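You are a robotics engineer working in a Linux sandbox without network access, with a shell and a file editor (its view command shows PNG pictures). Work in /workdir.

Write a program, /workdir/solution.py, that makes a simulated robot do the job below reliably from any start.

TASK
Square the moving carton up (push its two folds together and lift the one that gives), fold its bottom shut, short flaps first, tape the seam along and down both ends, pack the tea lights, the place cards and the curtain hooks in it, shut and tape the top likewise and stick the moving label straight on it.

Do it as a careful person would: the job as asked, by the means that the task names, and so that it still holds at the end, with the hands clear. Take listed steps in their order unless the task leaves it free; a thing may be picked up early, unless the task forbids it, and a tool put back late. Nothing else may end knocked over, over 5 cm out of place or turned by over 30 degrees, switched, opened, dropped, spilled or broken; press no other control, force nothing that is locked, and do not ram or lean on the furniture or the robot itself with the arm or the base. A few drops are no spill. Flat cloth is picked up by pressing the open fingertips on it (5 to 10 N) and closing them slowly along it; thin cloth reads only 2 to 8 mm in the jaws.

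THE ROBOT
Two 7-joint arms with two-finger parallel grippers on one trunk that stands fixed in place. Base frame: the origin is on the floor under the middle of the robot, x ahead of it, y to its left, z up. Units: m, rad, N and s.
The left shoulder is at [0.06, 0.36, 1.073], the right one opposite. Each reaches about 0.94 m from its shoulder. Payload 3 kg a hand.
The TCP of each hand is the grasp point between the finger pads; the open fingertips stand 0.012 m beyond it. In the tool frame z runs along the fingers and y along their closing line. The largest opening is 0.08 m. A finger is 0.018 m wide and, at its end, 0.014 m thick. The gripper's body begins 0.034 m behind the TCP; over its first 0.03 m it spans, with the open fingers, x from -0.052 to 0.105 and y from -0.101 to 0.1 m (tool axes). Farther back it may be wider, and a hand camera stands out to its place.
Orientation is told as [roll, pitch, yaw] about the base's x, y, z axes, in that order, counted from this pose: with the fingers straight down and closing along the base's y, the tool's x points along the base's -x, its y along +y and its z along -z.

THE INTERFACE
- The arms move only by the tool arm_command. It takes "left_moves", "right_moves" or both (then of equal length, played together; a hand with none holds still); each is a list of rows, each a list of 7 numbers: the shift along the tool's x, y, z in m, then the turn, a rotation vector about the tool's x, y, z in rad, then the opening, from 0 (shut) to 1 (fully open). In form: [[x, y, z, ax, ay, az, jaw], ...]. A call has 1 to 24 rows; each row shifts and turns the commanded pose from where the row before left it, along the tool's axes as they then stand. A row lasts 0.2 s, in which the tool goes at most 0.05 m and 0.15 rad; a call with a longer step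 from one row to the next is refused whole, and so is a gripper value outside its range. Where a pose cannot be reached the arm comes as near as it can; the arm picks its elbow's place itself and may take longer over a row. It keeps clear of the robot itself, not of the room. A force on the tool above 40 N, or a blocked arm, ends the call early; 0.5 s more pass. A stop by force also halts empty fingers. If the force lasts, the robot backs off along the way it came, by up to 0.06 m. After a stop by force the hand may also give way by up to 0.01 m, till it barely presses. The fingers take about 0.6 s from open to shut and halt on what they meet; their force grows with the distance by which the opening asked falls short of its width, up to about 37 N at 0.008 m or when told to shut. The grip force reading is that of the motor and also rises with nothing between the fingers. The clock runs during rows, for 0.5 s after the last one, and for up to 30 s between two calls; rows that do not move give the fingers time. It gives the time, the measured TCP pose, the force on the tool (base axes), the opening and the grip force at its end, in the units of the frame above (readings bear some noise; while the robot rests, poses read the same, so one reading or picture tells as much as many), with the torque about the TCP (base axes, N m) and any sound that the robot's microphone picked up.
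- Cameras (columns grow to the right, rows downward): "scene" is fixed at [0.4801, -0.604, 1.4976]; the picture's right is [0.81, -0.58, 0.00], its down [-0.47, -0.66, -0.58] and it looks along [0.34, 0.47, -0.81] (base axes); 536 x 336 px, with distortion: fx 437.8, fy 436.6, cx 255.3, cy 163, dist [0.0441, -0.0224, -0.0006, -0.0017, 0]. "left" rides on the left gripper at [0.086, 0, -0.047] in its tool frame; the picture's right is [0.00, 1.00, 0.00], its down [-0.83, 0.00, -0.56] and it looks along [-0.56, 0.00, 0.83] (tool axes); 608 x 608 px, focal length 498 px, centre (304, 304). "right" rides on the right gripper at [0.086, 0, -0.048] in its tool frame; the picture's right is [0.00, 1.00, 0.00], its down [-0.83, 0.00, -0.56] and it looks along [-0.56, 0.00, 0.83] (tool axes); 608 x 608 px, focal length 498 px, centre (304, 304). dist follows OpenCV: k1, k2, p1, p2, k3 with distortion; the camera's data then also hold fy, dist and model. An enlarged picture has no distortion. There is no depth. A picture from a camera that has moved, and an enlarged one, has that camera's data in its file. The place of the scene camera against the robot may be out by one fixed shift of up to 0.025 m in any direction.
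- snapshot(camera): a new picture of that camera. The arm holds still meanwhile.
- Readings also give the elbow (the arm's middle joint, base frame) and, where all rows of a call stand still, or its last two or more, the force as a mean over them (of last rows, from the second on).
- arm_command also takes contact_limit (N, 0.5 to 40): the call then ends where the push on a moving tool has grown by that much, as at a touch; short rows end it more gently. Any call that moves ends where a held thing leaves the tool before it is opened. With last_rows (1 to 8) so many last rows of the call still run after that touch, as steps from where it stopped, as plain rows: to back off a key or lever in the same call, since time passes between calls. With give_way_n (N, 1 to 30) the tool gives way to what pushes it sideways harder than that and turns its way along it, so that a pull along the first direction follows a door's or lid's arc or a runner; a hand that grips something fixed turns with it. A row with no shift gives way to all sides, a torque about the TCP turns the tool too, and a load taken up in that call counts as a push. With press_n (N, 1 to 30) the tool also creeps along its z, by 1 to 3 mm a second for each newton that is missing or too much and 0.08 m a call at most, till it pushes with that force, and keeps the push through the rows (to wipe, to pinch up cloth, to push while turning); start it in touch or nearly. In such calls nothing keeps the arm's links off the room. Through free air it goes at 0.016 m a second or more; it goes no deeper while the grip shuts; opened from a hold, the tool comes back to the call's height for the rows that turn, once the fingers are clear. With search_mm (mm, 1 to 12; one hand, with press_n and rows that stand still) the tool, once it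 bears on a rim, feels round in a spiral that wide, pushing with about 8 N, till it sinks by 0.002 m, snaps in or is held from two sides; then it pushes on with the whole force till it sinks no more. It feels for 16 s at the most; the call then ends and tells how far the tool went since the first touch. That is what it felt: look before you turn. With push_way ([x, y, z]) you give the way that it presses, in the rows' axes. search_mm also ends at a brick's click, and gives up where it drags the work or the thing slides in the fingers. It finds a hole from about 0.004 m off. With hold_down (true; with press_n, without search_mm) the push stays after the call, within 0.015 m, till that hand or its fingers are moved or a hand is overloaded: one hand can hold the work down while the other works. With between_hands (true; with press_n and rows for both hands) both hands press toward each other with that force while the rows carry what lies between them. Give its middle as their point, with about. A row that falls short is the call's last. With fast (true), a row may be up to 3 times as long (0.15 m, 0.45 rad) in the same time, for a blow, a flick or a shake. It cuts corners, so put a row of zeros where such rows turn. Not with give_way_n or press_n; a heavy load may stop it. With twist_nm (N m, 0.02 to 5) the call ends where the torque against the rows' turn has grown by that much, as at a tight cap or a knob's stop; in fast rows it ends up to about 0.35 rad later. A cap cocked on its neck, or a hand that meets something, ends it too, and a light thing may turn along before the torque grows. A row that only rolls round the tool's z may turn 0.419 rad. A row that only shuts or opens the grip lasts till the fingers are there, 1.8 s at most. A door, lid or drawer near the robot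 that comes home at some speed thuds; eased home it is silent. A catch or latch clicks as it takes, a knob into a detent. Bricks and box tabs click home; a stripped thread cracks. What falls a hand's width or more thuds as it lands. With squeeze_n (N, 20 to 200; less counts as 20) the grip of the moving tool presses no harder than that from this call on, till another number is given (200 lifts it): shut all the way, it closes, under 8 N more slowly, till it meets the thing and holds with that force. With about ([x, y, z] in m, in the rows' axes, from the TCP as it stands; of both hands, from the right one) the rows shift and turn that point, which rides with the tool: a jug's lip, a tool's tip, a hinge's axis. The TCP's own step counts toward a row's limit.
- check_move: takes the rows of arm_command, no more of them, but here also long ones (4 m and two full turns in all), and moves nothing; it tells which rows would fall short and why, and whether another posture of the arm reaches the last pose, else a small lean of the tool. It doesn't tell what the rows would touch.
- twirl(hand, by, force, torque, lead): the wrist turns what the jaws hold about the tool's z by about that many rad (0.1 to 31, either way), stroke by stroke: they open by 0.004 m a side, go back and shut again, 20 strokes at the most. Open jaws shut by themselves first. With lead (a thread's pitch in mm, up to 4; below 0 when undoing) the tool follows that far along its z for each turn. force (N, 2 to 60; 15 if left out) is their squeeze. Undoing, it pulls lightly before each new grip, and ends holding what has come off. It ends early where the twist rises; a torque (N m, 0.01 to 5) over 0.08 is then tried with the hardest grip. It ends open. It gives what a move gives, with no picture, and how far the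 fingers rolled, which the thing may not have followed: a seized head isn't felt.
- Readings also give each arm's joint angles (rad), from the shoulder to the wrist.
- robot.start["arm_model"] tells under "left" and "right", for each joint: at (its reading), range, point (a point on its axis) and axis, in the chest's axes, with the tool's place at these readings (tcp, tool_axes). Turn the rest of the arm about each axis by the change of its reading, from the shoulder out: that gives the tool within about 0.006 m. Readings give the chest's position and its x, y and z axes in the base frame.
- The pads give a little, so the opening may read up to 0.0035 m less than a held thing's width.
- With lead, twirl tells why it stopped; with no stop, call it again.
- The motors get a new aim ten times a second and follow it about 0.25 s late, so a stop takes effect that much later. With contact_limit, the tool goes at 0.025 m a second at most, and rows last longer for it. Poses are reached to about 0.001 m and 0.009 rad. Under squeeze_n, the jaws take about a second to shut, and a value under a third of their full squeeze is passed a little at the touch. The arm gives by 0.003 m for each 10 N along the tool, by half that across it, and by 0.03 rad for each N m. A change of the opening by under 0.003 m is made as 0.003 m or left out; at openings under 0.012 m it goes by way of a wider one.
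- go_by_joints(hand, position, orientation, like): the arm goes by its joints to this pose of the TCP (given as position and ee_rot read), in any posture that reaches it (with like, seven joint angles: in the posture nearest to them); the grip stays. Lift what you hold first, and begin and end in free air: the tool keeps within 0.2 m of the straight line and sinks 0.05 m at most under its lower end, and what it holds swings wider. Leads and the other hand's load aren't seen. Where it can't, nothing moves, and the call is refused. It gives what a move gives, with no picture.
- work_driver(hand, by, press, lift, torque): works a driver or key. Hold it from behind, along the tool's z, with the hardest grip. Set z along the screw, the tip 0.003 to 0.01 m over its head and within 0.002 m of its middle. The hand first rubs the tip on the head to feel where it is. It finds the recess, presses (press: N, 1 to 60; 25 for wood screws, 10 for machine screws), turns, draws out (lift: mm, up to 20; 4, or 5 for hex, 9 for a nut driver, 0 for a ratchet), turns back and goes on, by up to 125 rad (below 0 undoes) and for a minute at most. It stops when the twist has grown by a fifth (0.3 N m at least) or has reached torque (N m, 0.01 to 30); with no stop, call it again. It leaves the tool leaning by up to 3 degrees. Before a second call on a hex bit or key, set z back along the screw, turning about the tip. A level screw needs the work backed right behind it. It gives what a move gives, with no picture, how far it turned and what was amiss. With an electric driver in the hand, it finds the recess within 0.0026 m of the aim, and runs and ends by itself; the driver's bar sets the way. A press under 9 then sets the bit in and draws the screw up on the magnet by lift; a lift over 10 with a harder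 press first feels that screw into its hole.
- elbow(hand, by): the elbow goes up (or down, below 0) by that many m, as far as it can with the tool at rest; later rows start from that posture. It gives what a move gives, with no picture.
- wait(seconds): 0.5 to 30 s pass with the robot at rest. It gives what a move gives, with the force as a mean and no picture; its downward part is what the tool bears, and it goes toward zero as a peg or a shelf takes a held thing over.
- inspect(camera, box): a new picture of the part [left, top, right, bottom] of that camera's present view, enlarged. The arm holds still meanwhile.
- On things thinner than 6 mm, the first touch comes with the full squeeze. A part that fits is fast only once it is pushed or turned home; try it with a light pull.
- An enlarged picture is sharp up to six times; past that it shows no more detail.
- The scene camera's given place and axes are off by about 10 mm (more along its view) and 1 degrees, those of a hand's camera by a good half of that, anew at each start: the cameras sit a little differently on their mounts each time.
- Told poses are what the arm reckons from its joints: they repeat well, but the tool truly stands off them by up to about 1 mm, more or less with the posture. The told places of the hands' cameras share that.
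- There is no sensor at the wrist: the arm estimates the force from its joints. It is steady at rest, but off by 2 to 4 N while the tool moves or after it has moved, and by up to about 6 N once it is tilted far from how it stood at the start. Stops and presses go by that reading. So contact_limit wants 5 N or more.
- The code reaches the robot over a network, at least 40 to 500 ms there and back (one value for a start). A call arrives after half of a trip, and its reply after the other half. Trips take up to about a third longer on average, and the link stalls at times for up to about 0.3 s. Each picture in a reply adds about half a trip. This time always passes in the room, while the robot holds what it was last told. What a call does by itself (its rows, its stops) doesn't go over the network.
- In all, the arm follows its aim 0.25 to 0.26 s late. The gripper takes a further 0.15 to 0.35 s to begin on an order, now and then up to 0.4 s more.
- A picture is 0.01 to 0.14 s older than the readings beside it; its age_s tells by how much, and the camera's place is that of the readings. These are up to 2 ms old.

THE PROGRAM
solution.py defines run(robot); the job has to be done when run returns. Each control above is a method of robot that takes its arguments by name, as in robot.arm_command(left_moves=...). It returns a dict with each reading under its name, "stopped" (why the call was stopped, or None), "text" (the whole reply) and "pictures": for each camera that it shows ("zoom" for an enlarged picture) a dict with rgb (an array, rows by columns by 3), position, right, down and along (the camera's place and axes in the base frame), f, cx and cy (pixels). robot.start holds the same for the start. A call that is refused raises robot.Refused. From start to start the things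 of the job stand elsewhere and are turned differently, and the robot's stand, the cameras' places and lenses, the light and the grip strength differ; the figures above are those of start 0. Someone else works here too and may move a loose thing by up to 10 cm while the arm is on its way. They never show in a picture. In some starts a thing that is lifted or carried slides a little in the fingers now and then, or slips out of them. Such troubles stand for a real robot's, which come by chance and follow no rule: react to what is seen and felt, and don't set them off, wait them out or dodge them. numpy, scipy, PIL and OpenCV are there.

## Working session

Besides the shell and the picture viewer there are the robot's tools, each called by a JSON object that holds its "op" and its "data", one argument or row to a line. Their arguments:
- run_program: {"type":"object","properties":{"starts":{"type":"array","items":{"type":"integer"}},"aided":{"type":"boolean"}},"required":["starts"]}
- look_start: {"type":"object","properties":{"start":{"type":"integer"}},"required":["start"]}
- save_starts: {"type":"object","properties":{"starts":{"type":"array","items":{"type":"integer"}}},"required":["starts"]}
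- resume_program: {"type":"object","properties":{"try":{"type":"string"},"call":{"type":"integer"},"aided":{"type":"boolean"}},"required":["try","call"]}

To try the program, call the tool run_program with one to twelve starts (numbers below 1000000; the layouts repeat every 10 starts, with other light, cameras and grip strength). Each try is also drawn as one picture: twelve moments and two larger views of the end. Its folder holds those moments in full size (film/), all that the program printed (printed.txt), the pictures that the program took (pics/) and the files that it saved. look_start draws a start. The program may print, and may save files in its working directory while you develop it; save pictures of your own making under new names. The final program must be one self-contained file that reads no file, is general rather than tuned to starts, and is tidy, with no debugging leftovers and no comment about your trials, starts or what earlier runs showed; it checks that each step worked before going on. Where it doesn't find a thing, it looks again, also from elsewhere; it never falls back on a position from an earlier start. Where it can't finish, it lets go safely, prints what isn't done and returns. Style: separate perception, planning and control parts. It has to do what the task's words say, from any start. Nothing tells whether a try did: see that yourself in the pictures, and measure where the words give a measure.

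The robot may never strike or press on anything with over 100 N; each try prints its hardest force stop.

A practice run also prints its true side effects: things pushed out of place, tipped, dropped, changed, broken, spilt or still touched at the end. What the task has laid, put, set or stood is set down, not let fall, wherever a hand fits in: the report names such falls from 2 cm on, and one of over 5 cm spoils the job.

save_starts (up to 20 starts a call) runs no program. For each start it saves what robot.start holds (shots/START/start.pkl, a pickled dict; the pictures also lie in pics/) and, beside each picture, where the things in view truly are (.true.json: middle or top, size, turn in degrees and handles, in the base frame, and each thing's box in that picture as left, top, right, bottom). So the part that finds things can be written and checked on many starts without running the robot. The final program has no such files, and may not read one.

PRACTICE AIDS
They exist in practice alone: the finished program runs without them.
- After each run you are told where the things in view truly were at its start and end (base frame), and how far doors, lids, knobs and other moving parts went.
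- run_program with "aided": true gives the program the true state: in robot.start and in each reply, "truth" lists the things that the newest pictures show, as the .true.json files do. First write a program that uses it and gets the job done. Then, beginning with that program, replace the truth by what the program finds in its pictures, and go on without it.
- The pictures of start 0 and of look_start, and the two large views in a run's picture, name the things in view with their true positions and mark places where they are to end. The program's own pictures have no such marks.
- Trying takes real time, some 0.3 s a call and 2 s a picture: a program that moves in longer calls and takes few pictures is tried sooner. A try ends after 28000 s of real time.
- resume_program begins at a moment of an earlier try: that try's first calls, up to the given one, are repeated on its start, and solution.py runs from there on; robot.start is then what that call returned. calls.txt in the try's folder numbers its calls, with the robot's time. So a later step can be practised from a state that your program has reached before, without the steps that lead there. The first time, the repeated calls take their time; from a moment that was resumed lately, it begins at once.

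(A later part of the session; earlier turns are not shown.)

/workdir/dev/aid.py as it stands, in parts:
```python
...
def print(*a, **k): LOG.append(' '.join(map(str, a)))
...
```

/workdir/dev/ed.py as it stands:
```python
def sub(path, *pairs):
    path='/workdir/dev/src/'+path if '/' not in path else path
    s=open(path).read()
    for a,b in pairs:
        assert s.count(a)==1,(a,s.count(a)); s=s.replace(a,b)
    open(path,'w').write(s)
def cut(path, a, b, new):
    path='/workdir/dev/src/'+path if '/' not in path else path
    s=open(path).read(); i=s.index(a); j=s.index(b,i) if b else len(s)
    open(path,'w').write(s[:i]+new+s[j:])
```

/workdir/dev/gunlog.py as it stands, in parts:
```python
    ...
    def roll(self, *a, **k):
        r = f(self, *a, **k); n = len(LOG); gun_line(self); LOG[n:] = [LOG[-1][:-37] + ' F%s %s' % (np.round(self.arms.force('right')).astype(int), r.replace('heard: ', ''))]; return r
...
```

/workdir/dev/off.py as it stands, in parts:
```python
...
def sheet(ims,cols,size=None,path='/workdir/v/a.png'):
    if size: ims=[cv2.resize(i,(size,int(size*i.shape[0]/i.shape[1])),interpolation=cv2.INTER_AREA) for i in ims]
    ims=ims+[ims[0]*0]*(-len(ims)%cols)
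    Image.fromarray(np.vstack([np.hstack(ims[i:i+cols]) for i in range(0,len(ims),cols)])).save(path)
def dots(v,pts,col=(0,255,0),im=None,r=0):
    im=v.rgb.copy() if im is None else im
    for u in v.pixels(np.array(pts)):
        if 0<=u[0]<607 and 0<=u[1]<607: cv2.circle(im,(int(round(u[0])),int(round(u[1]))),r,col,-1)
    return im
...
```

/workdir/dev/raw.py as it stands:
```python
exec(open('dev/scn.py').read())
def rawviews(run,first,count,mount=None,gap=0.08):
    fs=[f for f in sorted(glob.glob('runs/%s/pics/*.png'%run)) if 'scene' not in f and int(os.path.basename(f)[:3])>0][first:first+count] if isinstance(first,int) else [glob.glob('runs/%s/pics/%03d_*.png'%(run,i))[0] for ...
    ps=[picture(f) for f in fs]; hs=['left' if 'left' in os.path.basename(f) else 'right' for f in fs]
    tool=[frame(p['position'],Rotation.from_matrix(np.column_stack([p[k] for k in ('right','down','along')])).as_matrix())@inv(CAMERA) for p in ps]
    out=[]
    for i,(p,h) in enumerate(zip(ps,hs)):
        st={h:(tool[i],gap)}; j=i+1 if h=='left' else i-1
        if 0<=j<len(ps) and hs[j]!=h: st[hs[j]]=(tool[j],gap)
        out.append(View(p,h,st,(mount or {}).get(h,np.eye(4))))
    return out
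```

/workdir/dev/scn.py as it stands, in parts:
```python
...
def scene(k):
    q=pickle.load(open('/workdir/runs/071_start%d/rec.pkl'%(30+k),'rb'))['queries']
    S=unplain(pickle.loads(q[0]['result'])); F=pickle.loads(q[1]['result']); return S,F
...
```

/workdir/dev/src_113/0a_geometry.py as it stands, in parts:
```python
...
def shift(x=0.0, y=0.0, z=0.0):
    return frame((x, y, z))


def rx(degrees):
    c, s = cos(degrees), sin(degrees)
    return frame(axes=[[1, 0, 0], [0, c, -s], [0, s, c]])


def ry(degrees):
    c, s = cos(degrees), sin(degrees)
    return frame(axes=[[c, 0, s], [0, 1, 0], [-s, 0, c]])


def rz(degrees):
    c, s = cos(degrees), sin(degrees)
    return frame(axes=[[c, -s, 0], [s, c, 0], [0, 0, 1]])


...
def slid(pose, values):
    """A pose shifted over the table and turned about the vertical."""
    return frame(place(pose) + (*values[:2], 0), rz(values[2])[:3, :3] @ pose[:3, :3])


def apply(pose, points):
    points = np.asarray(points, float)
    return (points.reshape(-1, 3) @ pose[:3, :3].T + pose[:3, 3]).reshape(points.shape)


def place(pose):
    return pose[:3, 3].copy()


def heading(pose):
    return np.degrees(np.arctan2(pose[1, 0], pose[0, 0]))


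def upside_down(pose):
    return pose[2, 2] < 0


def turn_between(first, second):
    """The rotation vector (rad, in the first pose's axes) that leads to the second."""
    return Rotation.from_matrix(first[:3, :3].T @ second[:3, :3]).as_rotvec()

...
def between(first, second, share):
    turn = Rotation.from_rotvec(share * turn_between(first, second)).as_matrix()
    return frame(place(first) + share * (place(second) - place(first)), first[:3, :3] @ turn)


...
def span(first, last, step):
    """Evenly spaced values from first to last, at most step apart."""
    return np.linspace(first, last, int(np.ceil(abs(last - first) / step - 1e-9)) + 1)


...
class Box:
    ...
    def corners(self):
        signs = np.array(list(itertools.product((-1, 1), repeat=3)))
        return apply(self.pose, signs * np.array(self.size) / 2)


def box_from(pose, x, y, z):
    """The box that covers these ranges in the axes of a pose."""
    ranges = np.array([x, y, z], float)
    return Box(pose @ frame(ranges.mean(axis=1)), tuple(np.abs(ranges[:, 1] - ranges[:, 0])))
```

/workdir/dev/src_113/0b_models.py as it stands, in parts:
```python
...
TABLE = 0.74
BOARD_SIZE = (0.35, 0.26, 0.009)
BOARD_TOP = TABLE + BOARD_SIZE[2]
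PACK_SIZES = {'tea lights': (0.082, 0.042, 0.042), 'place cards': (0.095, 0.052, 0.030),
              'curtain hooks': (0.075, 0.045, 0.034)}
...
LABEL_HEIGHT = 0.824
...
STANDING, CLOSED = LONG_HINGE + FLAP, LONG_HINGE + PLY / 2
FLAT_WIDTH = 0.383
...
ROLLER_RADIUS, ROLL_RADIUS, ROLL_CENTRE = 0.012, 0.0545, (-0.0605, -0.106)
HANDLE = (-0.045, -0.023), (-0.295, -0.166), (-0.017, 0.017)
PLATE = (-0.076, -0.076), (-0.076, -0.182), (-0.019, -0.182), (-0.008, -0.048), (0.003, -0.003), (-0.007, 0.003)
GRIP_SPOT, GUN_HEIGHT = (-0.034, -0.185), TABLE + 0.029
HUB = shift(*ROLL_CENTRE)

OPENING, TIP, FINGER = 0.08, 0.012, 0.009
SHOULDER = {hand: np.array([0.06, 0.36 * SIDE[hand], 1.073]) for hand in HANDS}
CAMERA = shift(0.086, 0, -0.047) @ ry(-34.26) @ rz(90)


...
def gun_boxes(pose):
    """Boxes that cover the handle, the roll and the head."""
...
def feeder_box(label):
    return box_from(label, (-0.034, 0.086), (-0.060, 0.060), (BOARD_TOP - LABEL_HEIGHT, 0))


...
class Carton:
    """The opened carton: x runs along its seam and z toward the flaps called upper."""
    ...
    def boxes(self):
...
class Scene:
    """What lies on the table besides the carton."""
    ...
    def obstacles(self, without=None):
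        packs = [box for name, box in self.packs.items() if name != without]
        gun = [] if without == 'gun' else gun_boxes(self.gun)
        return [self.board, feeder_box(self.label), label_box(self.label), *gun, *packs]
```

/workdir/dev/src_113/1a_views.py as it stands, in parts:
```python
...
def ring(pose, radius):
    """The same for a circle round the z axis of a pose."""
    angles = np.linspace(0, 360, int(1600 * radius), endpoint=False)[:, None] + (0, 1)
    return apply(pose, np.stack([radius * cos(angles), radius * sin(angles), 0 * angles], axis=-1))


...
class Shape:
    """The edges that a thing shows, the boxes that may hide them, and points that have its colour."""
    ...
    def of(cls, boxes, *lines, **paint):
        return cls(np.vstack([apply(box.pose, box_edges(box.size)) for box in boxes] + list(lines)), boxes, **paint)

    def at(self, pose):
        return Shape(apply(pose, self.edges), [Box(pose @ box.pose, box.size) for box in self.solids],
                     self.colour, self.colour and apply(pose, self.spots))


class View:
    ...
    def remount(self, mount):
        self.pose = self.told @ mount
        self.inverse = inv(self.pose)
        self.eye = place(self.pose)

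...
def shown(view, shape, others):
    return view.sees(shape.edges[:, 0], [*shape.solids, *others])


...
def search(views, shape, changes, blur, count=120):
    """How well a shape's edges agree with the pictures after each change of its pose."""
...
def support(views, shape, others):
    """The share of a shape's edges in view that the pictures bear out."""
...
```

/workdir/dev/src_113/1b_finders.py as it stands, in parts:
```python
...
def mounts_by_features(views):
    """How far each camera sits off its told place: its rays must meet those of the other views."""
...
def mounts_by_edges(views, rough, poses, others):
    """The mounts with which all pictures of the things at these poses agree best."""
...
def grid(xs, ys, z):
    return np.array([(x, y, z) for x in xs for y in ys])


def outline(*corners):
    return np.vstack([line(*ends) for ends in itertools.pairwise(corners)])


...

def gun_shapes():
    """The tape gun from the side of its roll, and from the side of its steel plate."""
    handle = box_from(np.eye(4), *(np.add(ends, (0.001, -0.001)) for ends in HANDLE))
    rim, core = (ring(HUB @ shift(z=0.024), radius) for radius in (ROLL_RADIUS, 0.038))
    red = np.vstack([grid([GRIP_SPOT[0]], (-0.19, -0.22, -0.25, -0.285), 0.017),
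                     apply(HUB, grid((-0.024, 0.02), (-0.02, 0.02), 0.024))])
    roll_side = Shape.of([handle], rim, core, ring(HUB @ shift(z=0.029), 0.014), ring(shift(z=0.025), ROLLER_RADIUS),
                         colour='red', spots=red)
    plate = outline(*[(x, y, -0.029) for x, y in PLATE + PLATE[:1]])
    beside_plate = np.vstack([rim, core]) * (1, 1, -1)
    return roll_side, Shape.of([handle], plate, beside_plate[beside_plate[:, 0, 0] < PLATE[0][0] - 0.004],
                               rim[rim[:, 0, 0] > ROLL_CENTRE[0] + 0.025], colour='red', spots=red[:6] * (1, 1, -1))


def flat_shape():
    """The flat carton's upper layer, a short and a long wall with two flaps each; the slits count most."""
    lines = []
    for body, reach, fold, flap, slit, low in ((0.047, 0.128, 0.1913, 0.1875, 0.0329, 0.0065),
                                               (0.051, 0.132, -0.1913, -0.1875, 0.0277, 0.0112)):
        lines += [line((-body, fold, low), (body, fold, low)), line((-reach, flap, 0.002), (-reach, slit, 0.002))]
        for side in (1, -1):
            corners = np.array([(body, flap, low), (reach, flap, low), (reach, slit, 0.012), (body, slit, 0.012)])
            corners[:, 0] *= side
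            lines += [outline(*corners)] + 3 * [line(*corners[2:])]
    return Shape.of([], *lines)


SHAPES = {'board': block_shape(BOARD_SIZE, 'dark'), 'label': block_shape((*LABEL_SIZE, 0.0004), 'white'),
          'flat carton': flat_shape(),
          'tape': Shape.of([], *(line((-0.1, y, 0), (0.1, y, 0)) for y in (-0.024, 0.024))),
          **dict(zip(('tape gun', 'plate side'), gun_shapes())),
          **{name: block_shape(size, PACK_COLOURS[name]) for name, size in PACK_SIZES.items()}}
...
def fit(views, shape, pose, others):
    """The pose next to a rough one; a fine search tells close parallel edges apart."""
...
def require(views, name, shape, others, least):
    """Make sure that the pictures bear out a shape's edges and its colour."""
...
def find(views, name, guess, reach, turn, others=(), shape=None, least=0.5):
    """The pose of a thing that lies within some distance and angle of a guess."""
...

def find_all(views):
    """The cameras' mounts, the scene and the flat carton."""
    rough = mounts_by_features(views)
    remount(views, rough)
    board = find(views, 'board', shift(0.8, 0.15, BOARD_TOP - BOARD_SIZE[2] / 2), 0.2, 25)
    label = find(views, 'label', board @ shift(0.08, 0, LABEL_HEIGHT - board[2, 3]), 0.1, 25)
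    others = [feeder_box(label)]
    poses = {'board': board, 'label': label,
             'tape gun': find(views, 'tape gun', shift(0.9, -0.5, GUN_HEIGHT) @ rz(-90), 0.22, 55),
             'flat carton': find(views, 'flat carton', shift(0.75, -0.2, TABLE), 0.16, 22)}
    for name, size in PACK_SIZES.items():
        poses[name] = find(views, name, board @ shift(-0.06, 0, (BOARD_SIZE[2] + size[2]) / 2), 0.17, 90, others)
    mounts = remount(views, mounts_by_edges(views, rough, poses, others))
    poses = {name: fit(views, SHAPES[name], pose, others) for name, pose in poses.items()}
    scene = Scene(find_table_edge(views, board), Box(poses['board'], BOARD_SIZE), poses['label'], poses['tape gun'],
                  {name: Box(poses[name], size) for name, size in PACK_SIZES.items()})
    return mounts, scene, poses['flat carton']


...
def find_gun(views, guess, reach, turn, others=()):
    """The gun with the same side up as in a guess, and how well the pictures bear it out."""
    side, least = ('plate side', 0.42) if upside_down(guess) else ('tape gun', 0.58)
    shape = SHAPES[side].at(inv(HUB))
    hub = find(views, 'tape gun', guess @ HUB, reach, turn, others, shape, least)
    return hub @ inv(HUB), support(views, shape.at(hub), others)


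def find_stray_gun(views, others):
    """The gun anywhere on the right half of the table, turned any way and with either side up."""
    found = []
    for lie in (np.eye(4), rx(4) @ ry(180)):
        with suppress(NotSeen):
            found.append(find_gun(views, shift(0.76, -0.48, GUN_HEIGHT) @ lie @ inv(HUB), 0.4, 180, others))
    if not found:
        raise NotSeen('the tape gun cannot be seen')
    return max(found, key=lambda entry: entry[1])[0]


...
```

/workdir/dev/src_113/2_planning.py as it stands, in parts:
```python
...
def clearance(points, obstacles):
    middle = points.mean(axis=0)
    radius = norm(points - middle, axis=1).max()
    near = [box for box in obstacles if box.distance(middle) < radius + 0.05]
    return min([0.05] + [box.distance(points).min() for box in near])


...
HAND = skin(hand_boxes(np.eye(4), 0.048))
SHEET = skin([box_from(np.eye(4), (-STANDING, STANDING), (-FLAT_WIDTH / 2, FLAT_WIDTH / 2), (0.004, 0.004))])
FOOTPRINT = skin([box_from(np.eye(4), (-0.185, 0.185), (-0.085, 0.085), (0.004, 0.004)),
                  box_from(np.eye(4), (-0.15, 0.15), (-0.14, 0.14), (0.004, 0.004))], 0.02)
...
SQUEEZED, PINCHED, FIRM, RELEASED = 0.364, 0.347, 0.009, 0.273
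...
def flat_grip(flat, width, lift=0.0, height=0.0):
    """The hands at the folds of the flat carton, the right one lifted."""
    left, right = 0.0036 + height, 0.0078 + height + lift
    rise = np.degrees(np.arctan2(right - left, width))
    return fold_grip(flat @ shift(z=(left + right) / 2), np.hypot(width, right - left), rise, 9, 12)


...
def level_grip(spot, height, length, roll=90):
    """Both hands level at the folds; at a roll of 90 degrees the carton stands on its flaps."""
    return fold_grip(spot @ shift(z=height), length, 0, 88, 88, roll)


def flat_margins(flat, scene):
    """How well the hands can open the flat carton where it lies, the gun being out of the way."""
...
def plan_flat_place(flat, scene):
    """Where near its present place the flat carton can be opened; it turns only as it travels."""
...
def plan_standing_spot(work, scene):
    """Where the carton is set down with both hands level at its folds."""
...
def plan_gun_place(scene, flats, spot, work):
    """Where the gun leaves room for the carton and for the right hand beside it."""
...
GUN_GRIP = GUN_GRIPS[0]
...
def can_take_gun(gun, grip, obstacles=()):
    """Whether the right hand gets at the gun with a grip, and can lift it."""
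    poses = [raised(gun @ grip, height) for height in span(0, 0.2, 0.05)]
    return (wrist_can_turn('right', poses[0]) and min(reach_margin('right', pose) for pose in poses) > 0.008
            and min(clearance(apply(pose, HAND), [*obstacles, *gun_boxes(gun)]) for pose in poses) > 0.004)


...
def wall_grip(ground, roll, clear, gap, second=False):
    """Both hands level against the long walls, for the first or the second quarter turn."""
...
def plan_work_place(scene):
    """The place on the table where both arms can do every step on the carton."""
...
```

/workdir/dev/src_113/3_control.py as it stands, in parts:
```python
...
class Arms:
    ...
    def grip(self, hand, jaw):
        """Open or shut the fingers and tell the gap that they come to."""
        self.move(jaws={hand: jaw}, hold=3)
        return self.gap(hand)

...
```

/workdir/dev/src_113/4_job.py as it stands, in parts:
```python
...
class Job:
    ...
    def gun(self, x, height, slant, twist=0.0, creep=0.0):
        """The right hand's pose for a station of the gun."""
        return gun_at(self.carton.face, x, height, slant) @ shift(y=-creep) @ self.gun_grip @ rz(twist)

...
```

View /workdir/v/a.png

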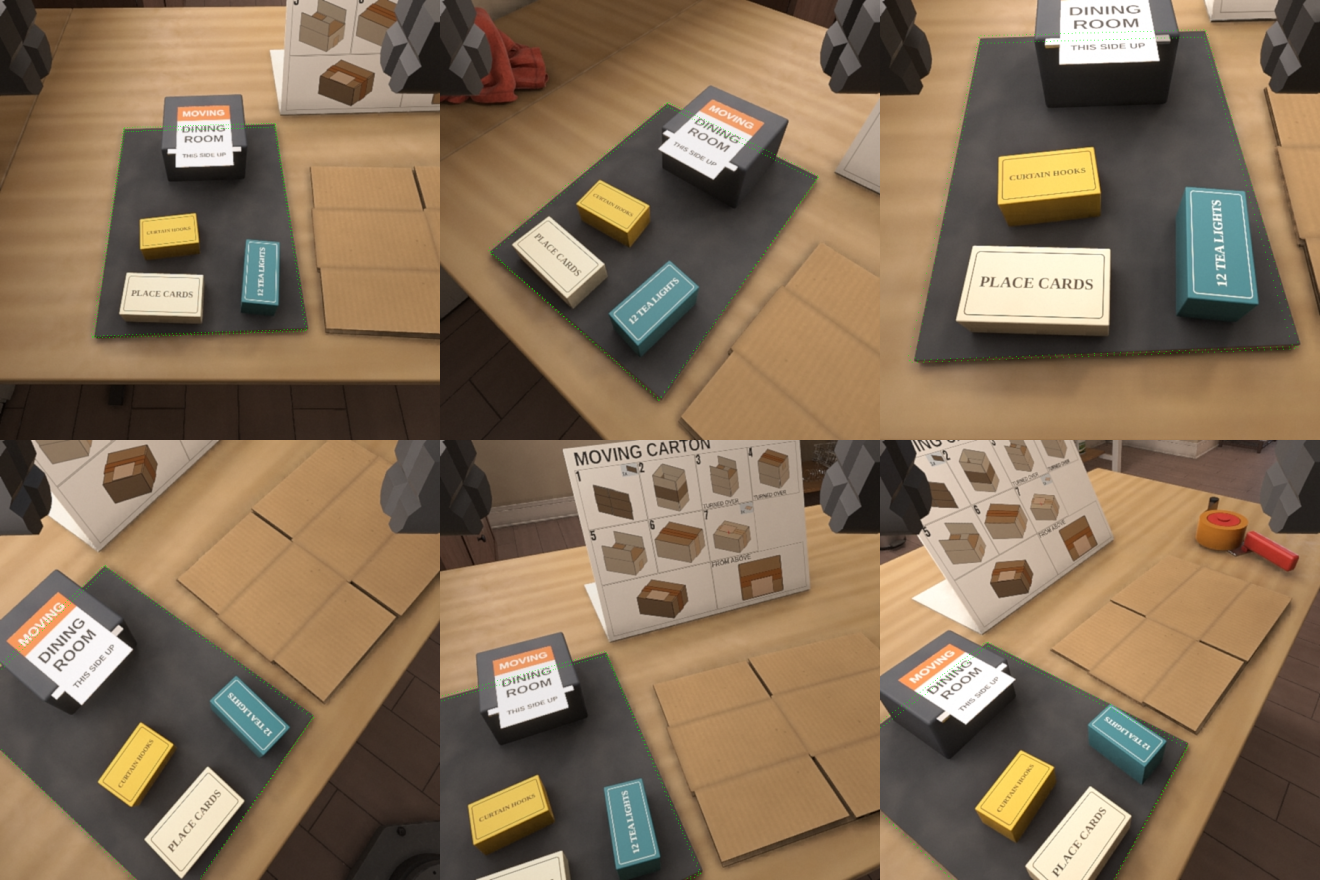

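```bash
cd /workdir; export OMP_NUM_THREADS=1 OPENBLAS_NUM_THREADS=1; cat > dev/t54.py <<'E'
exec(open('dev/raw.py').read())
def trial(run,k):
    V=rawviews(run,12*k,12); t=time.time(); rough=mounts_by_features(V); remount(V,rough); S=lambda:' '.join('%.2f'%support(V,SHAPES[n].at(p),others) for n,p in poses.items())
    board = find(V, 'board', shift(0.8, 0.15, BOARD_TOP - BOARD_SIZE[2] / 2), 0.2, 25,least=0)
    label = find(V, 'label', board @ shift(0.08, 0, LABEL_HEIGHT - board[2, 3]), 0.1, 25,least=0)
    others = [feeder_box(label)]
    poses = {'board': board, 'label': label,
             'tape gun': find(V, 'tape gun', shift(0.9, -0.5, GUN_HEIGHT) @ rz(-90), 0.22, 55,least=0),
             'flat carton': find(V, 'flat carton', shift(0.75, -0.2, TABLE), 0.16, 22,least=0)}
    for name, size in PACK_SIZES.items():
        poses[name] = find(V, name, board @ shift(-0.06, 0, (BOARD_SIZE[2] + size[2]) / 2), 0.17, 90, others,least=0)
    print(run,k,'%.0fs'%(time.time()-t)); m=rough
    for it in range(3):
        print('  ',np.round(m*np.tile([1000]*3+[1]*3,2),1),S(),'flat %.1f %.1f'%tuple(place(poses['flat carton'])[:2]*1000),flush=True)
        if it==2: break
        m=mounts_by_edges(V,m,poses,others); remount(V,m); poses={n:fit(V,SHAPES[n],p,others) for n,p in poses.items()}
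for a in sys.argv[1:]:
    r,k=a.split(':'); trial(r,int(k))
E
(python3 dev/t54.py 113_start101:0 113_start101:1 113_start101:2 113_start101:3 113_start100:0 113_start102:0 > /tmp/a.txt 2>&1 &  python3 dev/t54.py 113_start103:0 113_start104:0 113_start105:0 113_start106:0 113_start107:0 > /tmp/b.txt 2>&1; wait); cat /tmp/a.txt /tmp/b.txt
```

```text
113_start101 0 10s
   [-2.   3.6 14.4  0.1  0.4  0.   0.   0.6  2.5 -0.1 -0.  -0.7] 0.43 0.80 0.68 0.64 0.71 0.83 0.81 flat 732.4 -223.2
   [-1.6  4.6 12.3  0.2  0.4  0.2 -2.4 -0.9  1.2 -0.4  0.3 -0.5] 0.79 0.80 0.74 0.78 0.83 0.88 0.86 flat 731.9 -221.9
   [-1.6  4.4 12.2  0.1  0.4  0.2 -2.3 -1.   1.1 -0.4  0.3 -0.5] 0.79 0.78 0.74 0.78 0.83 0.89 0.86 flat 731.9 -221.9
113_start101 1 11s
   [-2.3  3.5 13.9  0.2  0.5 -0.   0.4  1.3  2.3 -0.1 -0.1 -0.8] 0.52 0.77 0.70 0.65 0.71 0.86 0.77 flat 732.4 -222.7
   [-1.8  4.3 12.1  0.2  0.4  0.1 -2.7 -1.   1.2 -0.4  0.3 -0.6] 0.81 0.77 0.75 0.78 0.82 0.89 0.85 flat 732.1 -222.0
   [-1.8  4.3 12.1  0.2  0.4  0.1 -2.7 -1.   1.2 -0.4  0.3 -0.6] 0.81 0.77 0.75 0.78 0.82 0.89 0.85 flat 732.1 -222.1
113_start101 2 11s
   [-2.1  3.6 14.1  0.2  0.5  0.1 -0.2  2.   2.6 -0.1  0.  -0.8] 0.46 0.76 0.71 0.70 0.70 0.86 0.76 flat 732.4 -222.3
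   [-2.   4.8 12.2  0.2  0.4  0.2 -2.3 -1.8  0.9 -0.5  0.3 -0.6] 0.81 0.75 0.73 0.78 0.81 0.89 0.84 flat 732.0 -222.2
   [-1.9  4.8 12.2  0.2  0.4  0.2 -2.3 -1.8  0.9 -0.5  0.3 -0.6] 0.81 0.75 0.73 0.78 0.80 0.89 0.84 flat 732.0 -222.2
113_start101 3 11s
   [-2.   4.6 12.5  0.2  0.4  0.  -0.8  2.   0.4 -0.2  0.1 -0.9] 0.77 0.77 0.67 0.77 0.82 0.88 0.83 flat 732.6 -222.0
   [-1.9  5.3 12.2  0.2  0.4  0.2 -2.3 -1.9  1.3 -0.5  0.3 -0.5] 0.80 0.76 0.75 0.78 0.80 0.89 0.85 flat 732.2 -222.1
   [-1.9  5.3 12.2  0.2  0.4  0.2 -2.3 -1.9  1.3 -0.5  0.3 -0.5] 0.80 0.76 0.75 0.78 0.80 0.89 0.85 flat 732.2 -222.1
113_start100 0 10s
   [-5.1 -5.5 -7.9  0.4  0.5  0.2 -1.4 -0.3  0.2  0.3 -0.3 -0.2] 0.87 0.91 0.82 0.86 0.85 0.89 0.87 flat 732.0 -207.3
   [-5.  -4.3 -8.6  0.5  0.5  0.3 -1.6 -1.3  0.5  0.2 -0.2 -0.1] 0.87 0.90 0.83 0.86 0.86 0.90 0.88 flat 732.0 -207.5
   [-5.  -4.3 -8.6  0.5  0.5  0.3 -1.6 -1.3  0.5  0.2 -0.2 -0.1] 0.87 0.90 0.83 0.86 0.86 0.90 0.88 flat 732.0 -207.5
113_start102 0 10s
   [-4.4 -4.  -8.5  0.3 -0.3  0.2  0.6 -1.6  6.2 -0.   0.6  0.5] 0.74 0.87 0.78 0.77 0.79 0.89 0.85 flat 755.7 -308.9
   [-4.4 -2.8 -9.   0.4 -0.2  0.2 -1.1 -3.2  6.4 -0.1  0.6  0.5] 0.85 0.89 0.76 0.81 0.83 0.91 0.87 flat 756.1 -310.3
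   [-4.4 -2.8 -9.   0.4 -0.2  0.2 -1.1 -3.1  6.4 -0.1  0.6  0.5] 0.85 0.89 0.75 0.81 0.83 0.91 0.87 flat 756.2 -310.3
113_start103 0 10s
   [-0.1  6.6 -0.1  0.7 -0.2  0.1  1.  -3.2 12.6  0.7  0.5 -0.6] 0.76 0.83 0.64 0.74 0.80 0.86 0.86 flat 723.7 -256.0
   [-0.8  8.   0.7  0.8  0.   0.2  1.2 -3.  13.9  0.8  0.2 -0.5] 0.83 0.87 0.61 0.81 0.84 0.89 0.87 flat 724.5 -257.6
   [-0.8  8.1  0.6  0.8  0.   0.2  1.1 -2.9 13.9  0.8  0.2 -0.5] 0.83 0.87 0.61 0.81 0.84 0.89 0.87 flat 724.6 -257.6
113_start104 0 10s
   [ -0.1   0.7   4.2   0.1   0.5   0.1  -0.3  -0.9 -12.6   0.1  -0.5   0.3] 0.78 0.75 0.74 0.81 0.70 0.87 0.83 flat 791.4 -353.0
   [  0.3   0.5   4.4   0.1   0.6   0.1   0.    0.  -13.4   0.2  -0.7   0.3] 0.84 0.90 0.75 0.85 0.84 0.86 0.89 flat 791.6 -354.1
   [  0.3   0.5   4.4   0.1   0.6   0.1  -0.    0.  -13.4   0.2  -0.7   0.3] 0.84 0.90 0.75 0.85 0.84 0.86 0.89 flat 791.6 -354.2
113_start105 0 11s
   [-5.5  0.6 -3.1  0.3  0.3  0.5 -1.3 -0.3 -3.1  0.3 -0.5 -0.1] 0.79 0.83 0.74 0.82 0.84 0.88 0.85 flat 735.9 -158.0
   [-5.7  2.2 -3.3  0.4  0.3  0.6 -0.6 -3.2 -2.3  0.  -0.5 -0.1] 0.83 0.88 0.78 0.82 0.86 0.88 0.87 flat 736.1 -158.1
   [-5.7  2.2 -3.3  0.4  0.3  0.6 -0.6 -3.2 -2.3  0.  -0.5 -0.1] 0.83 0.88 0.78 0.82 0.86 0.88 0.87 flat 736.1 -158.1
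113_start106 0 11s
   [ 5.1 -2.2 11.7 -0.5  0.  -0.3 -3.  -1.5  6.5  0.5  0.4 -0.1] 0.83 0.77 0.78 0.79 0.84 0.86 0.88 flat 748.9 -224.6
   [ 5.2 -2.3 11.8 -0.5  0.1 -0.3 -3.6 -0.7  5.7  0.6  0.5 -0.2] 0.84 0.78 0.78 0.80 0.84 0.87 0.87 flat 749.2 -224.3
   [ 5.2 -2.3 11.8 -0.5  0.1 -0.3 -3.7 -0.7  5.7  0.6  0.5 -0.2] 0.84 0.78 0.78 0.80 0.84 0.87 0.87 flat 749.3 -224.3
113_start107 0 10s
   [-1.7  5.6  0.1 -0.1  0.2 -0.3 -8.7 -2.6  6.6 -0.1  0.2 -0.4] 0.85 0.86 0.80 0.83 0.84 0.91 0.88 flat 723.0 -317.5
   [-2.1  6.4  0.1  0.   0.2 -0.2 -8.5 -4.4  7.6 -0.2  0.2 -0.3] 0.86 0.86 0.81 0.84 0.84 0.91 0.88 flat 722.9 -317.4
   [-2.1  6.4  0.1  0.   0.2 -0.2 -8.5 -4.4  7.6 -0.2  0.2 -0.3] 0.86 0.86 0.81 0.84 0.84 0.91 0.88 flat 722.9 -317.4
```

```bash
cd /workdir; export OMP_NUM_THREADS=1 OPENBLAS_NUM_THREADS=1; cat > /tmp/t.py <<'E'
exec(open('dev/scn.py').read())
s=lambda M:'(%.3f %.3f|%4.0f)'%(*place(M)[:2],heading(M))
for k in range(10):
    S,F=scene(k); print(k,'edge %.3f'%S.table_edge,'board',s(S.board.pose),'flat',s(F),'gun',s(S.gun),'gun mid',s(S.gun@shift(-0.0512,-0.1431)))
E
python3 /tmp/t.py; python3 dev/scn.py >/dev/null
```

```text
0 edge 0.571 board (0.771 0.147|   1) flat (0.732 -0.207|  -4) gun (0.880 -0.588|-101) gun mid (0.749 -0.510|-101)
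1 edge 0.583 board (0.783 0.133|   2) flat (0.732 -0.220|  -3) gun (0.861 -0.668|-118) gun mid (0.759 -0.556|-118)
2 edge 0.565 board (0.765 0.045|   0) flat (0.755 -0.310|   0) gun (0.919 -0.686| -90) gun mid (0.776 -0.635| -90)
3 edge 0.584 board (0.784 0.145|  -4) flat (0.724 -0.256|   7) gun (0.869 -0.629| -96) gun mid (0.732 -0.563| -96)
4 edge 0.612 board (0.812 -0.001|   5) flat (0.791 -0.355|  -4) gun (0.951 -0.680| -83) gun mid (0.803 -0.646| -83)
5 edge 0.592 board (0.792 0.194|   3) flat (0.736 -0.159|  11) gun (0.858 -0.548|-114) gun mid (0.748 -0.443|-114)
6 edge 0.579 board (0.779 0.138|   3) flat (0.748 -0.225|  23) gun (0.923 -0.526| -80) gun mid (0.773 -0.501| -80)
7 edge 0.570 board (0.770 0.049|   4) flat (0.722 -0.317|  -8) gun (0.903 -0.609| -68) gun mid (0.751 -0.615| -68)
8 edge 0.549 board (0.749 0.097|   1) flat (0.703 -0.299|  -5) gun (0.904 -0.649| -96) gun mid (0.767 -0.583| -96)
9 edge 0.568 board (0.768 0.135|   3) flat (0.726 -0.211|   1) gun (0.924 -0.498| -77) gun mid (0.773 -0.481| -77)
```

```bash
cd /workdir; export OMP_NUM_THREADS=1 OPENBLAS_NUM_THREADS=1; cat > dev/t55.py <<'E'
exec(open('dev/scn.py').read())
import copy
seed=int(sys.argv[1]); rng=np.random.default_rng(seed); S0,F0=scene(2)
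s=lambda M:'(%.3f %.3f|%4.0f)'%(*place(M)[:2],heading(M)); MID=shift(-0.0512,-0.1431)
n=0; t0=time.time()
while n<int(sys.argv[2]):
    d=np.array([rng.uniform(-0.02,0.05),rng.uniform(-0.06,0.14)]); S=copy.deepcopy(S0); S.table_edge=0.556+(d[0] if rng.random()<0.3 else 0)
    C=slid(S.board.pose,(*(d+rng.uniform(-0.02,0.02,2)),rng.uniform(-6,6)))@inv(S.board.pose)
    S.board.pose=C@S.board.pose; S.label=C@S.label
    for b in S.packs.values(): b.pose=C@b.pose
    F=slid(F0,(*(d+(rng.uniform(-0.05,0.01),rng.uniform(-0.04,0.04))),rng.uniform(-30,30)))
    S.gun=slid(S.gun@MID,(*(d+(rng.uniform(-0.05,0.01),rng.uniform(-0.04,0.07))),rng.uniform(-32,32)))@inv(MID)
    pts=apply(F,SHEET)
    if clearance(pts,S.obstacles())<0.008 or pts[:,0].min()<S.table_edge or S.board.corners()[:,0].min()<S.table_edge: continue
    n+=1
    G=plan_flat_place(F,S); W=plan_work_place(S); P=plan_standing_spot(W,S); A=plan_gun_place(S,[F,G],P,W)
    grips=[flat_grip(G, FLAT_WIDTH + 0.02), level_grip(P, STANDING, RELEASED + 0.01),*(wall_grip(W, roll, 0, 0.03, True) for roll in (90, 135, 180))]
    points = np.vstack([apply(P, FOOTPRINT), apply(G, SHEET),*(apply(grip['right'], HAND) for grip in grips)])
    car=Carton(W@shift(z=STANDING),upper=(86,86,50,50)).boxes()
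    m=list(flat_margins(G,S)); sweep=min(clearance(apply(between(F,G,u),SHEET),S.obstacles(without='gun')+gun_boxes(A)) for u in span(0,1,0.1))
    flag='!!' if min(m)<-0.007 or clearance(points,gun_boxes(A))<0.008 or not can_take_gun(A,GUN_GRIP,car) or not can_take_gun(S.gun,GUN_GRIP) or sweep<0.003 else ''
    print('e%.3f b%s F%s>%s m %.3f@%d sw %.3f W%s gun%s>%s c %.3f take %d%d %s'%(S.table_edge,s(S.board.pose),s(F),s(G),min(m),np.argmin(m),sweep,s(W),s(S.gun@MID),s(A@MID),clearance(points,gun_boxes(A)),can_take_gun(S.gun,GUN_GRIP),can_take_gun(A,GUN_GRIP,car),flag),flush=True)
print(time.time()-t0)
E
(timeout 500 python3 dev/t55.py 1 60 > /tmp/a.txt 2>&1 &  timeout 500 python3 dev/t55.py 2 60 > /tmp/b.txt 2>&1; wait); cat /tmp/a.txt /tmp/b.txt | wc -l; tail -1 /tmp/a.txt; cat /tmp/a.txt /tmp/b.txt | grep '!!' | sed 's/0\././g' | head -40
```

```text
122
120.04873847961426
```

```bash
cd /workdir; python3 - <<'E'
import re
L=[l for l in open('/tmp/a.txt').readlines()+open('/tmp/b.txt').readlines() if l.startswith('e')]
def key(l): return int(re.search(r'F\(.*?\|\s*(-?\d+)\)',l).group(1))
L.sort(key=key)
print([key(l) for l in L])
for l in L[:7]+L[-5:]: print(l.replace('0.','.').strip())
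E
```

```text
[-26, -18, -17, -17, -17, -15, -15, -15, -13, -13, -12, -12, -11, -10, -9, -9, -9, -9, -8, -8, -8, -8, -7, -7, -7, -7, -6, -5, -5, -5, -5, -5, -4, -4, -4, -4, -3, -3, -3, -3, -2, -2, -2, -2, -2, -1, 0, 0, 0, 0, 0, 0, 1, 1, 1, 1, 1, 2, 2, 2, 2, 2, 2, 2, 3, 3, 3, 3, 3, 3, 3, 3, 3, 4, 4, 4, 4, 4, 5, 5, 5, 5, 6, 6, 6, 7, 7, 7, 7, 8, 10, 11, 11, 11, 11, 11, 11, 11, 12, 12, 12, 13, 13, 14, 14, 15, 15, 15, 15, 16, 17, 17, 17, 19, 19, 20, 25, 25, 25, 26]
e.556 b(.780 .090|   1) F(.775 -.299| -26)>(.625 -.359|  -6) m -.000@3 sw .028 W(.660 -.220|  -2) gun(.792 -.605| -92)>(.792 -.635| -92) c .020 take 11
e.550 b(.747 .070|   4) F(.751 -.298| -18)>(.621 -.378|  -3) m .001@3 sw .012 W(.650 -.220|  -2) gun(.722 -.643| -99)>(.722 -.683| -99) c .020 take 11
e.556 b(.811 .094|  -3) F(.763 -.260| -17)>(.643 -.340|  -7) m .000@4 sw .010 W(.660 -.220|  -2) gun(.820 -.625| -66)>(.820 -.625| -66) c .040 take 11
e.556 b(.802 .037|  -3) F(.783 -.336| -17)>(.623 -.336|   3) m .000@2 sw .026 W(.640 -.260|  -5) gun(.766 -.604|-121)>(.766 -.704|-121) c .019 take 11
e.562 b(.762 .124|   4) F(.754 -.254| -17)>(.674 -.254| -12) m .002@3 sw .019 W(.660 -.220|  -2) gun(.779 -.576| -75)>(.779 -.596| -75) c .021 take 11
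e.556 b(.744 -.006|   4) F(.749 -.393| -15)>(.609 -.393|  10) m -.003@2 sw .034 W(.640 -.290|  -2) gun(.735 -.706| -92)>(.735 -.736| -92) c .020 take 11
e.556 b(.797 .160|   5) F(.768 -.211| -15)>(.668 -.291| -10) m .001@4 sw .012 W(.660 -.220|  -2) gun(.762 -.529|-102)>(.762 -.609|-102) c .020 take 11
e.567 b(.785 .176|  -3) F(.771 -.194|  20)>(.741 -.264|   5) m .001@4 sw .012 W(.660 -.220|  -2) gun(.754 -.487| -72)>(.754 -.637| -72) c .023 take 11
e.556 b(.800 .163|   6) F(.788 -.226|  25)>(.718 -.296|   5) m .001@4 sw .033 W(.660 -.220|  -2) gun(.804 -.534|-100)>(.804 -.614|-100) c .023 take 11
e.556 b(.816 .152|  -4) F(.780 -.246|  25)>(.720 -.286|   5) m .003@8 sw .039 W(.660 -.220|  -2) gun(.814 -.518| -69)>(.814 -.618| -69) c .019 take 11
e.556 b(.790 .087|   3) F(.758 -.307|  25)>(.668 -.357|   5) m .000@8 sw .035 W(.660 -.230|  -2) gun(.820 -.629| -84)>(.820 -.639| -84) c .020 take 11
e.556 b(.808 .072|   1) F(.779 -.297|  26)>(.669 -.367|   6) m .001@4 sw .009 W(.650 -.240|   0) gun(.809 -.622|-108)>(.769 -.682|-108) c .019 take 11
```

```bash
cd /workdir; export OMP_NUM_THREADS=1 OPENBLAS_NUM_THREADS=1; cat > /tmp/e.py <<'E'
exec(open('dev/ed.py').read())
sub('0a_geometry.py',("""def upside_down(pose):
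    return pose[2, 2] < 0
""","""def upside_down(pose):
    return pose[2, 2] < -0.5


def on_edge(pose):
    return abs(pose[2, 2]) < 0.5
"""))
sub('0b_models.py',("""HUB = shift(*ROLL_CENTRE)
""","""HUB = shift(*ROLL_CENTRE)

# How the hub rests when the gun lies on either side, and when it stands on its tail and its roller or its roll.
GUN_LIES = [shift(z=GUN_HEIGHT), shift(z=GUN_HEIGHT) @ rx(4) @ ry(180),
            shift(z=TABLE + 0.0595) @ rx(6.8) @ ry(90), shift(z=TABLE + ROLL_RADIUS) @ rx(21.4) @ ry(-90)]
"""))
cut('1b_finders.py','def gun_shapes():','def flat_shape','''def gun_shapes():
    """The tape gun from the side of its roll, from the side of its steel plate, and on edge."""
    handle = box_from(np.eye(4), *(np.add(ends, (0.001, -0.001)) for ends in HANDLE))
    rim, core = (ring(HUB @ shift(z=0.024), radius) for radius in (ROLL_RADIUS, 0.038))
    red = grid([GRIP_SPOT[0]], (-0.19, -0.22, -0.25, -0.285), 0.017)
    red_hub = apply(HUB, grid((-0.024, 0.02), (-0.02, 0.02), 0.024))
    roll_side = Shape.of([handle], rim, core, ring(HUB @ shift(z=0.029), 0.014), ring(shift(z=0.025), ROLLER_RADIUS),
                         colour='red', spots=np.vstack([red, red_hub]))
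    plate = outline(*[(x, y, -0.029) for x, y in PLATE + PLATE[:1]])
    rings = np.vstack([rim, core]) * (1, 1, -1)
    beside_plate = rings[rings[:, 0, 0] < PLATE[0][0] - 0.004]
    plate_side = Shape.of([handle], plate, beside_plate, rim[rim[:, 0, 0] > ROLL_CENTRE[0] + 0.025],
                          colour='red', spots=np.vstack([red, red_hub[:2]]) * (1, 1, -1))
    standing = Shape.of([handle], plate, beside_plate, rim, core, colour='red', spots=red * (1, 1, 0))
    standing.solids += [Box(HUB @ rz(turn), (0.076, 0.076, 0.047)) for turn in (0, 30, 60)]
    return roll_side, plate_side, standing


''')
sub('1b_finders.py',("('tape gun', 'plate side'), gun_shapes()","('tape gun', 'plate side', 'gun on edge'), gun_shapes()"),
("""    side, least = ('plate side', 0.42) if upside_down(guess) else ('tape gun', 0.58)
    shape = SHAPES[side].at(inv(HUB))
    hub = find(views, 'tape gun', guess @ HUB, reach, turn, others, shape, least)
""","""    side = 'gun on edge' if on_edge(guess) else 'plate side' if upside_down(guess) else 'tape gun'
    shape = SHAPES[side].at(inv(HUB))
    hub = find(views, 'tape gun', guess @ HUB, reach, turn, others, shape, 0.58 if side == 'tape gun' else 0.42)
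"""),
("turned any way and with either side up","turned any way and with any side up"),
("""    for lie in (np.eye(4), rx(4) @ ry(180)):""","""    for lie in GUN_LIES:"""),
("shift(0.76, -0.48, GUN_HEIGHT) @ lie","shift(0.76, -0.48) @ lie"))
cut('1b_finders.py','def find_all(views)','    scene = Scene(','''def find_all(views):
    """The cameras' mounts, the scene and the flat carton; the things are first found with rough mounts."""
    rough, roughly = mounts_by_features(views), partial(find, views, least=0.2)
    remount(views, rough)
    board = roughly('board', shift(0.8, 0.15, BOARD_TOP - BOARD_SIZE[2] / 2), 0.22, 30)
    label = roughly('label', board @ shift(0.08, 0, LABEL_HEIGHT - board[2, 3]), 0.1, 25)
    others = [feeder_box(label)]
    poses = {'board': board, 'label': label,
             'tape gun': roughly('tape gun', shift(0.9, -0.55, GUN_HEIGHT) @ rz(-90), 0.25, 55),
             'flat carton': roughly('flat carton', shift(0.75, -0.24, TABLE), 0.2, 35)}
    for name, size in PACK_SIZES.items():
        poses[name] = roughly(name, board @ shift(-0.06, 0, (BOARD_SIZE[2] + size[2]) / 2), 0.17, 90, others)
    mounts = remount(views, mounts_by_edges(views, rough, poses, others))
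    poses = {name: fit(views, SHAPES[name], pose, others) for name, pose in poses.items()}
    for name, pose in poses.items():
        require(views, name, SHAPES[name].at(pose), () if name == 'label' else others, 0.5)
''')
E
python3 /tmp/e.py; cat > dev/t56.py <<'E'
exec(open('dev/raw.py').read())
run='113_start104'; V=rawviews(run,0,12); t=time.time(); mount,S,F=find_all(V); print('%.0fs'%(time.time()-t),place(F),heading(F))
car=Carton(shift(0.669,-0.285,0.871)@rz(-2),upper=(88,88,51,51)).boxes(); ims=[]
for idx in ([188,190,192],[269,271,273]):
    V=rawviews(run,idx,0,mount,0.064)
    for lie in GUN_LIES:
        t=time.time(); g=shift(0.76,-0.48)@lie@inv(HUB); side='gun on edge' if on_edge(g) else 'plate side' if upside_down(g) else 'tape gun'; sh=SHAPES[side].at(inv(HUB))
        h=find(V,'g',g@HUB,0.4,180,car,sh,0); print(idx,side,place(h@inv(HUB)@shift(-0.0512,-0.1431)),'%.0f'%heading(h@rz(90)),'%.2f'%support(V,sh.at(h),car),'%.0fs'%(time.time()-t))
    G=find_stray_gun(V,car); ims+=[up(dots(v,SHAPES['gun on edge'].at(G).edges[shown(v,SHAPES['gun on edge'].at(G),()),0])) for v in V[:1]]
for i in (186,275):
    V=rawviews(run,[i],0,mount,0.064); g,s=find_gun(V,G,0.12,30); print(i,place(g@shift(-0.0512,-0.1431)),s); v=V[0]; sh=SHAPES['gun on edge'].at(g); ims.append(up(dots(v,sh.edges[shown(v,sh,()),0])))
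sheet(ims,2,608)
E
python3 dev/t56.py
```

```text
14s [ 0.792 -0.354  0.74 ] -4.028573295613907
[188, 190, 192] tape gun [ 0.621 -0.777  0.769] -170 0.30 2s
[188, 190, 192] plate side [ 0.81  -0.758  0.766] 9 0.42 1s
[188, 190, 192] gun on edge [ 0.805 -0.742  0.786] 11 0.73 1s
[188, 190, 192] gun on edge [ 0.803 -0.727  0.79 ] 17 0.38 1s
[269, 271, 273] tape gun [ 0.619 -0.768  0.769] -166 0.25 2s
[269, 271, 273] plate side [ 0.809 -0.76   0.766] 10 0.43 1s
[269, 271, 273] gun on edge [ 0.804 -0.742  0.786] 11 0.73 1s
[269, 271, 273] gun on edge [ 0.803 -0.744  0.79 ] 10 0.38 1s
186 [ 0.804 -0.743  0.786] 0.5543009
275 [ 0.806 -0.744  0.786] 0.74801457
```

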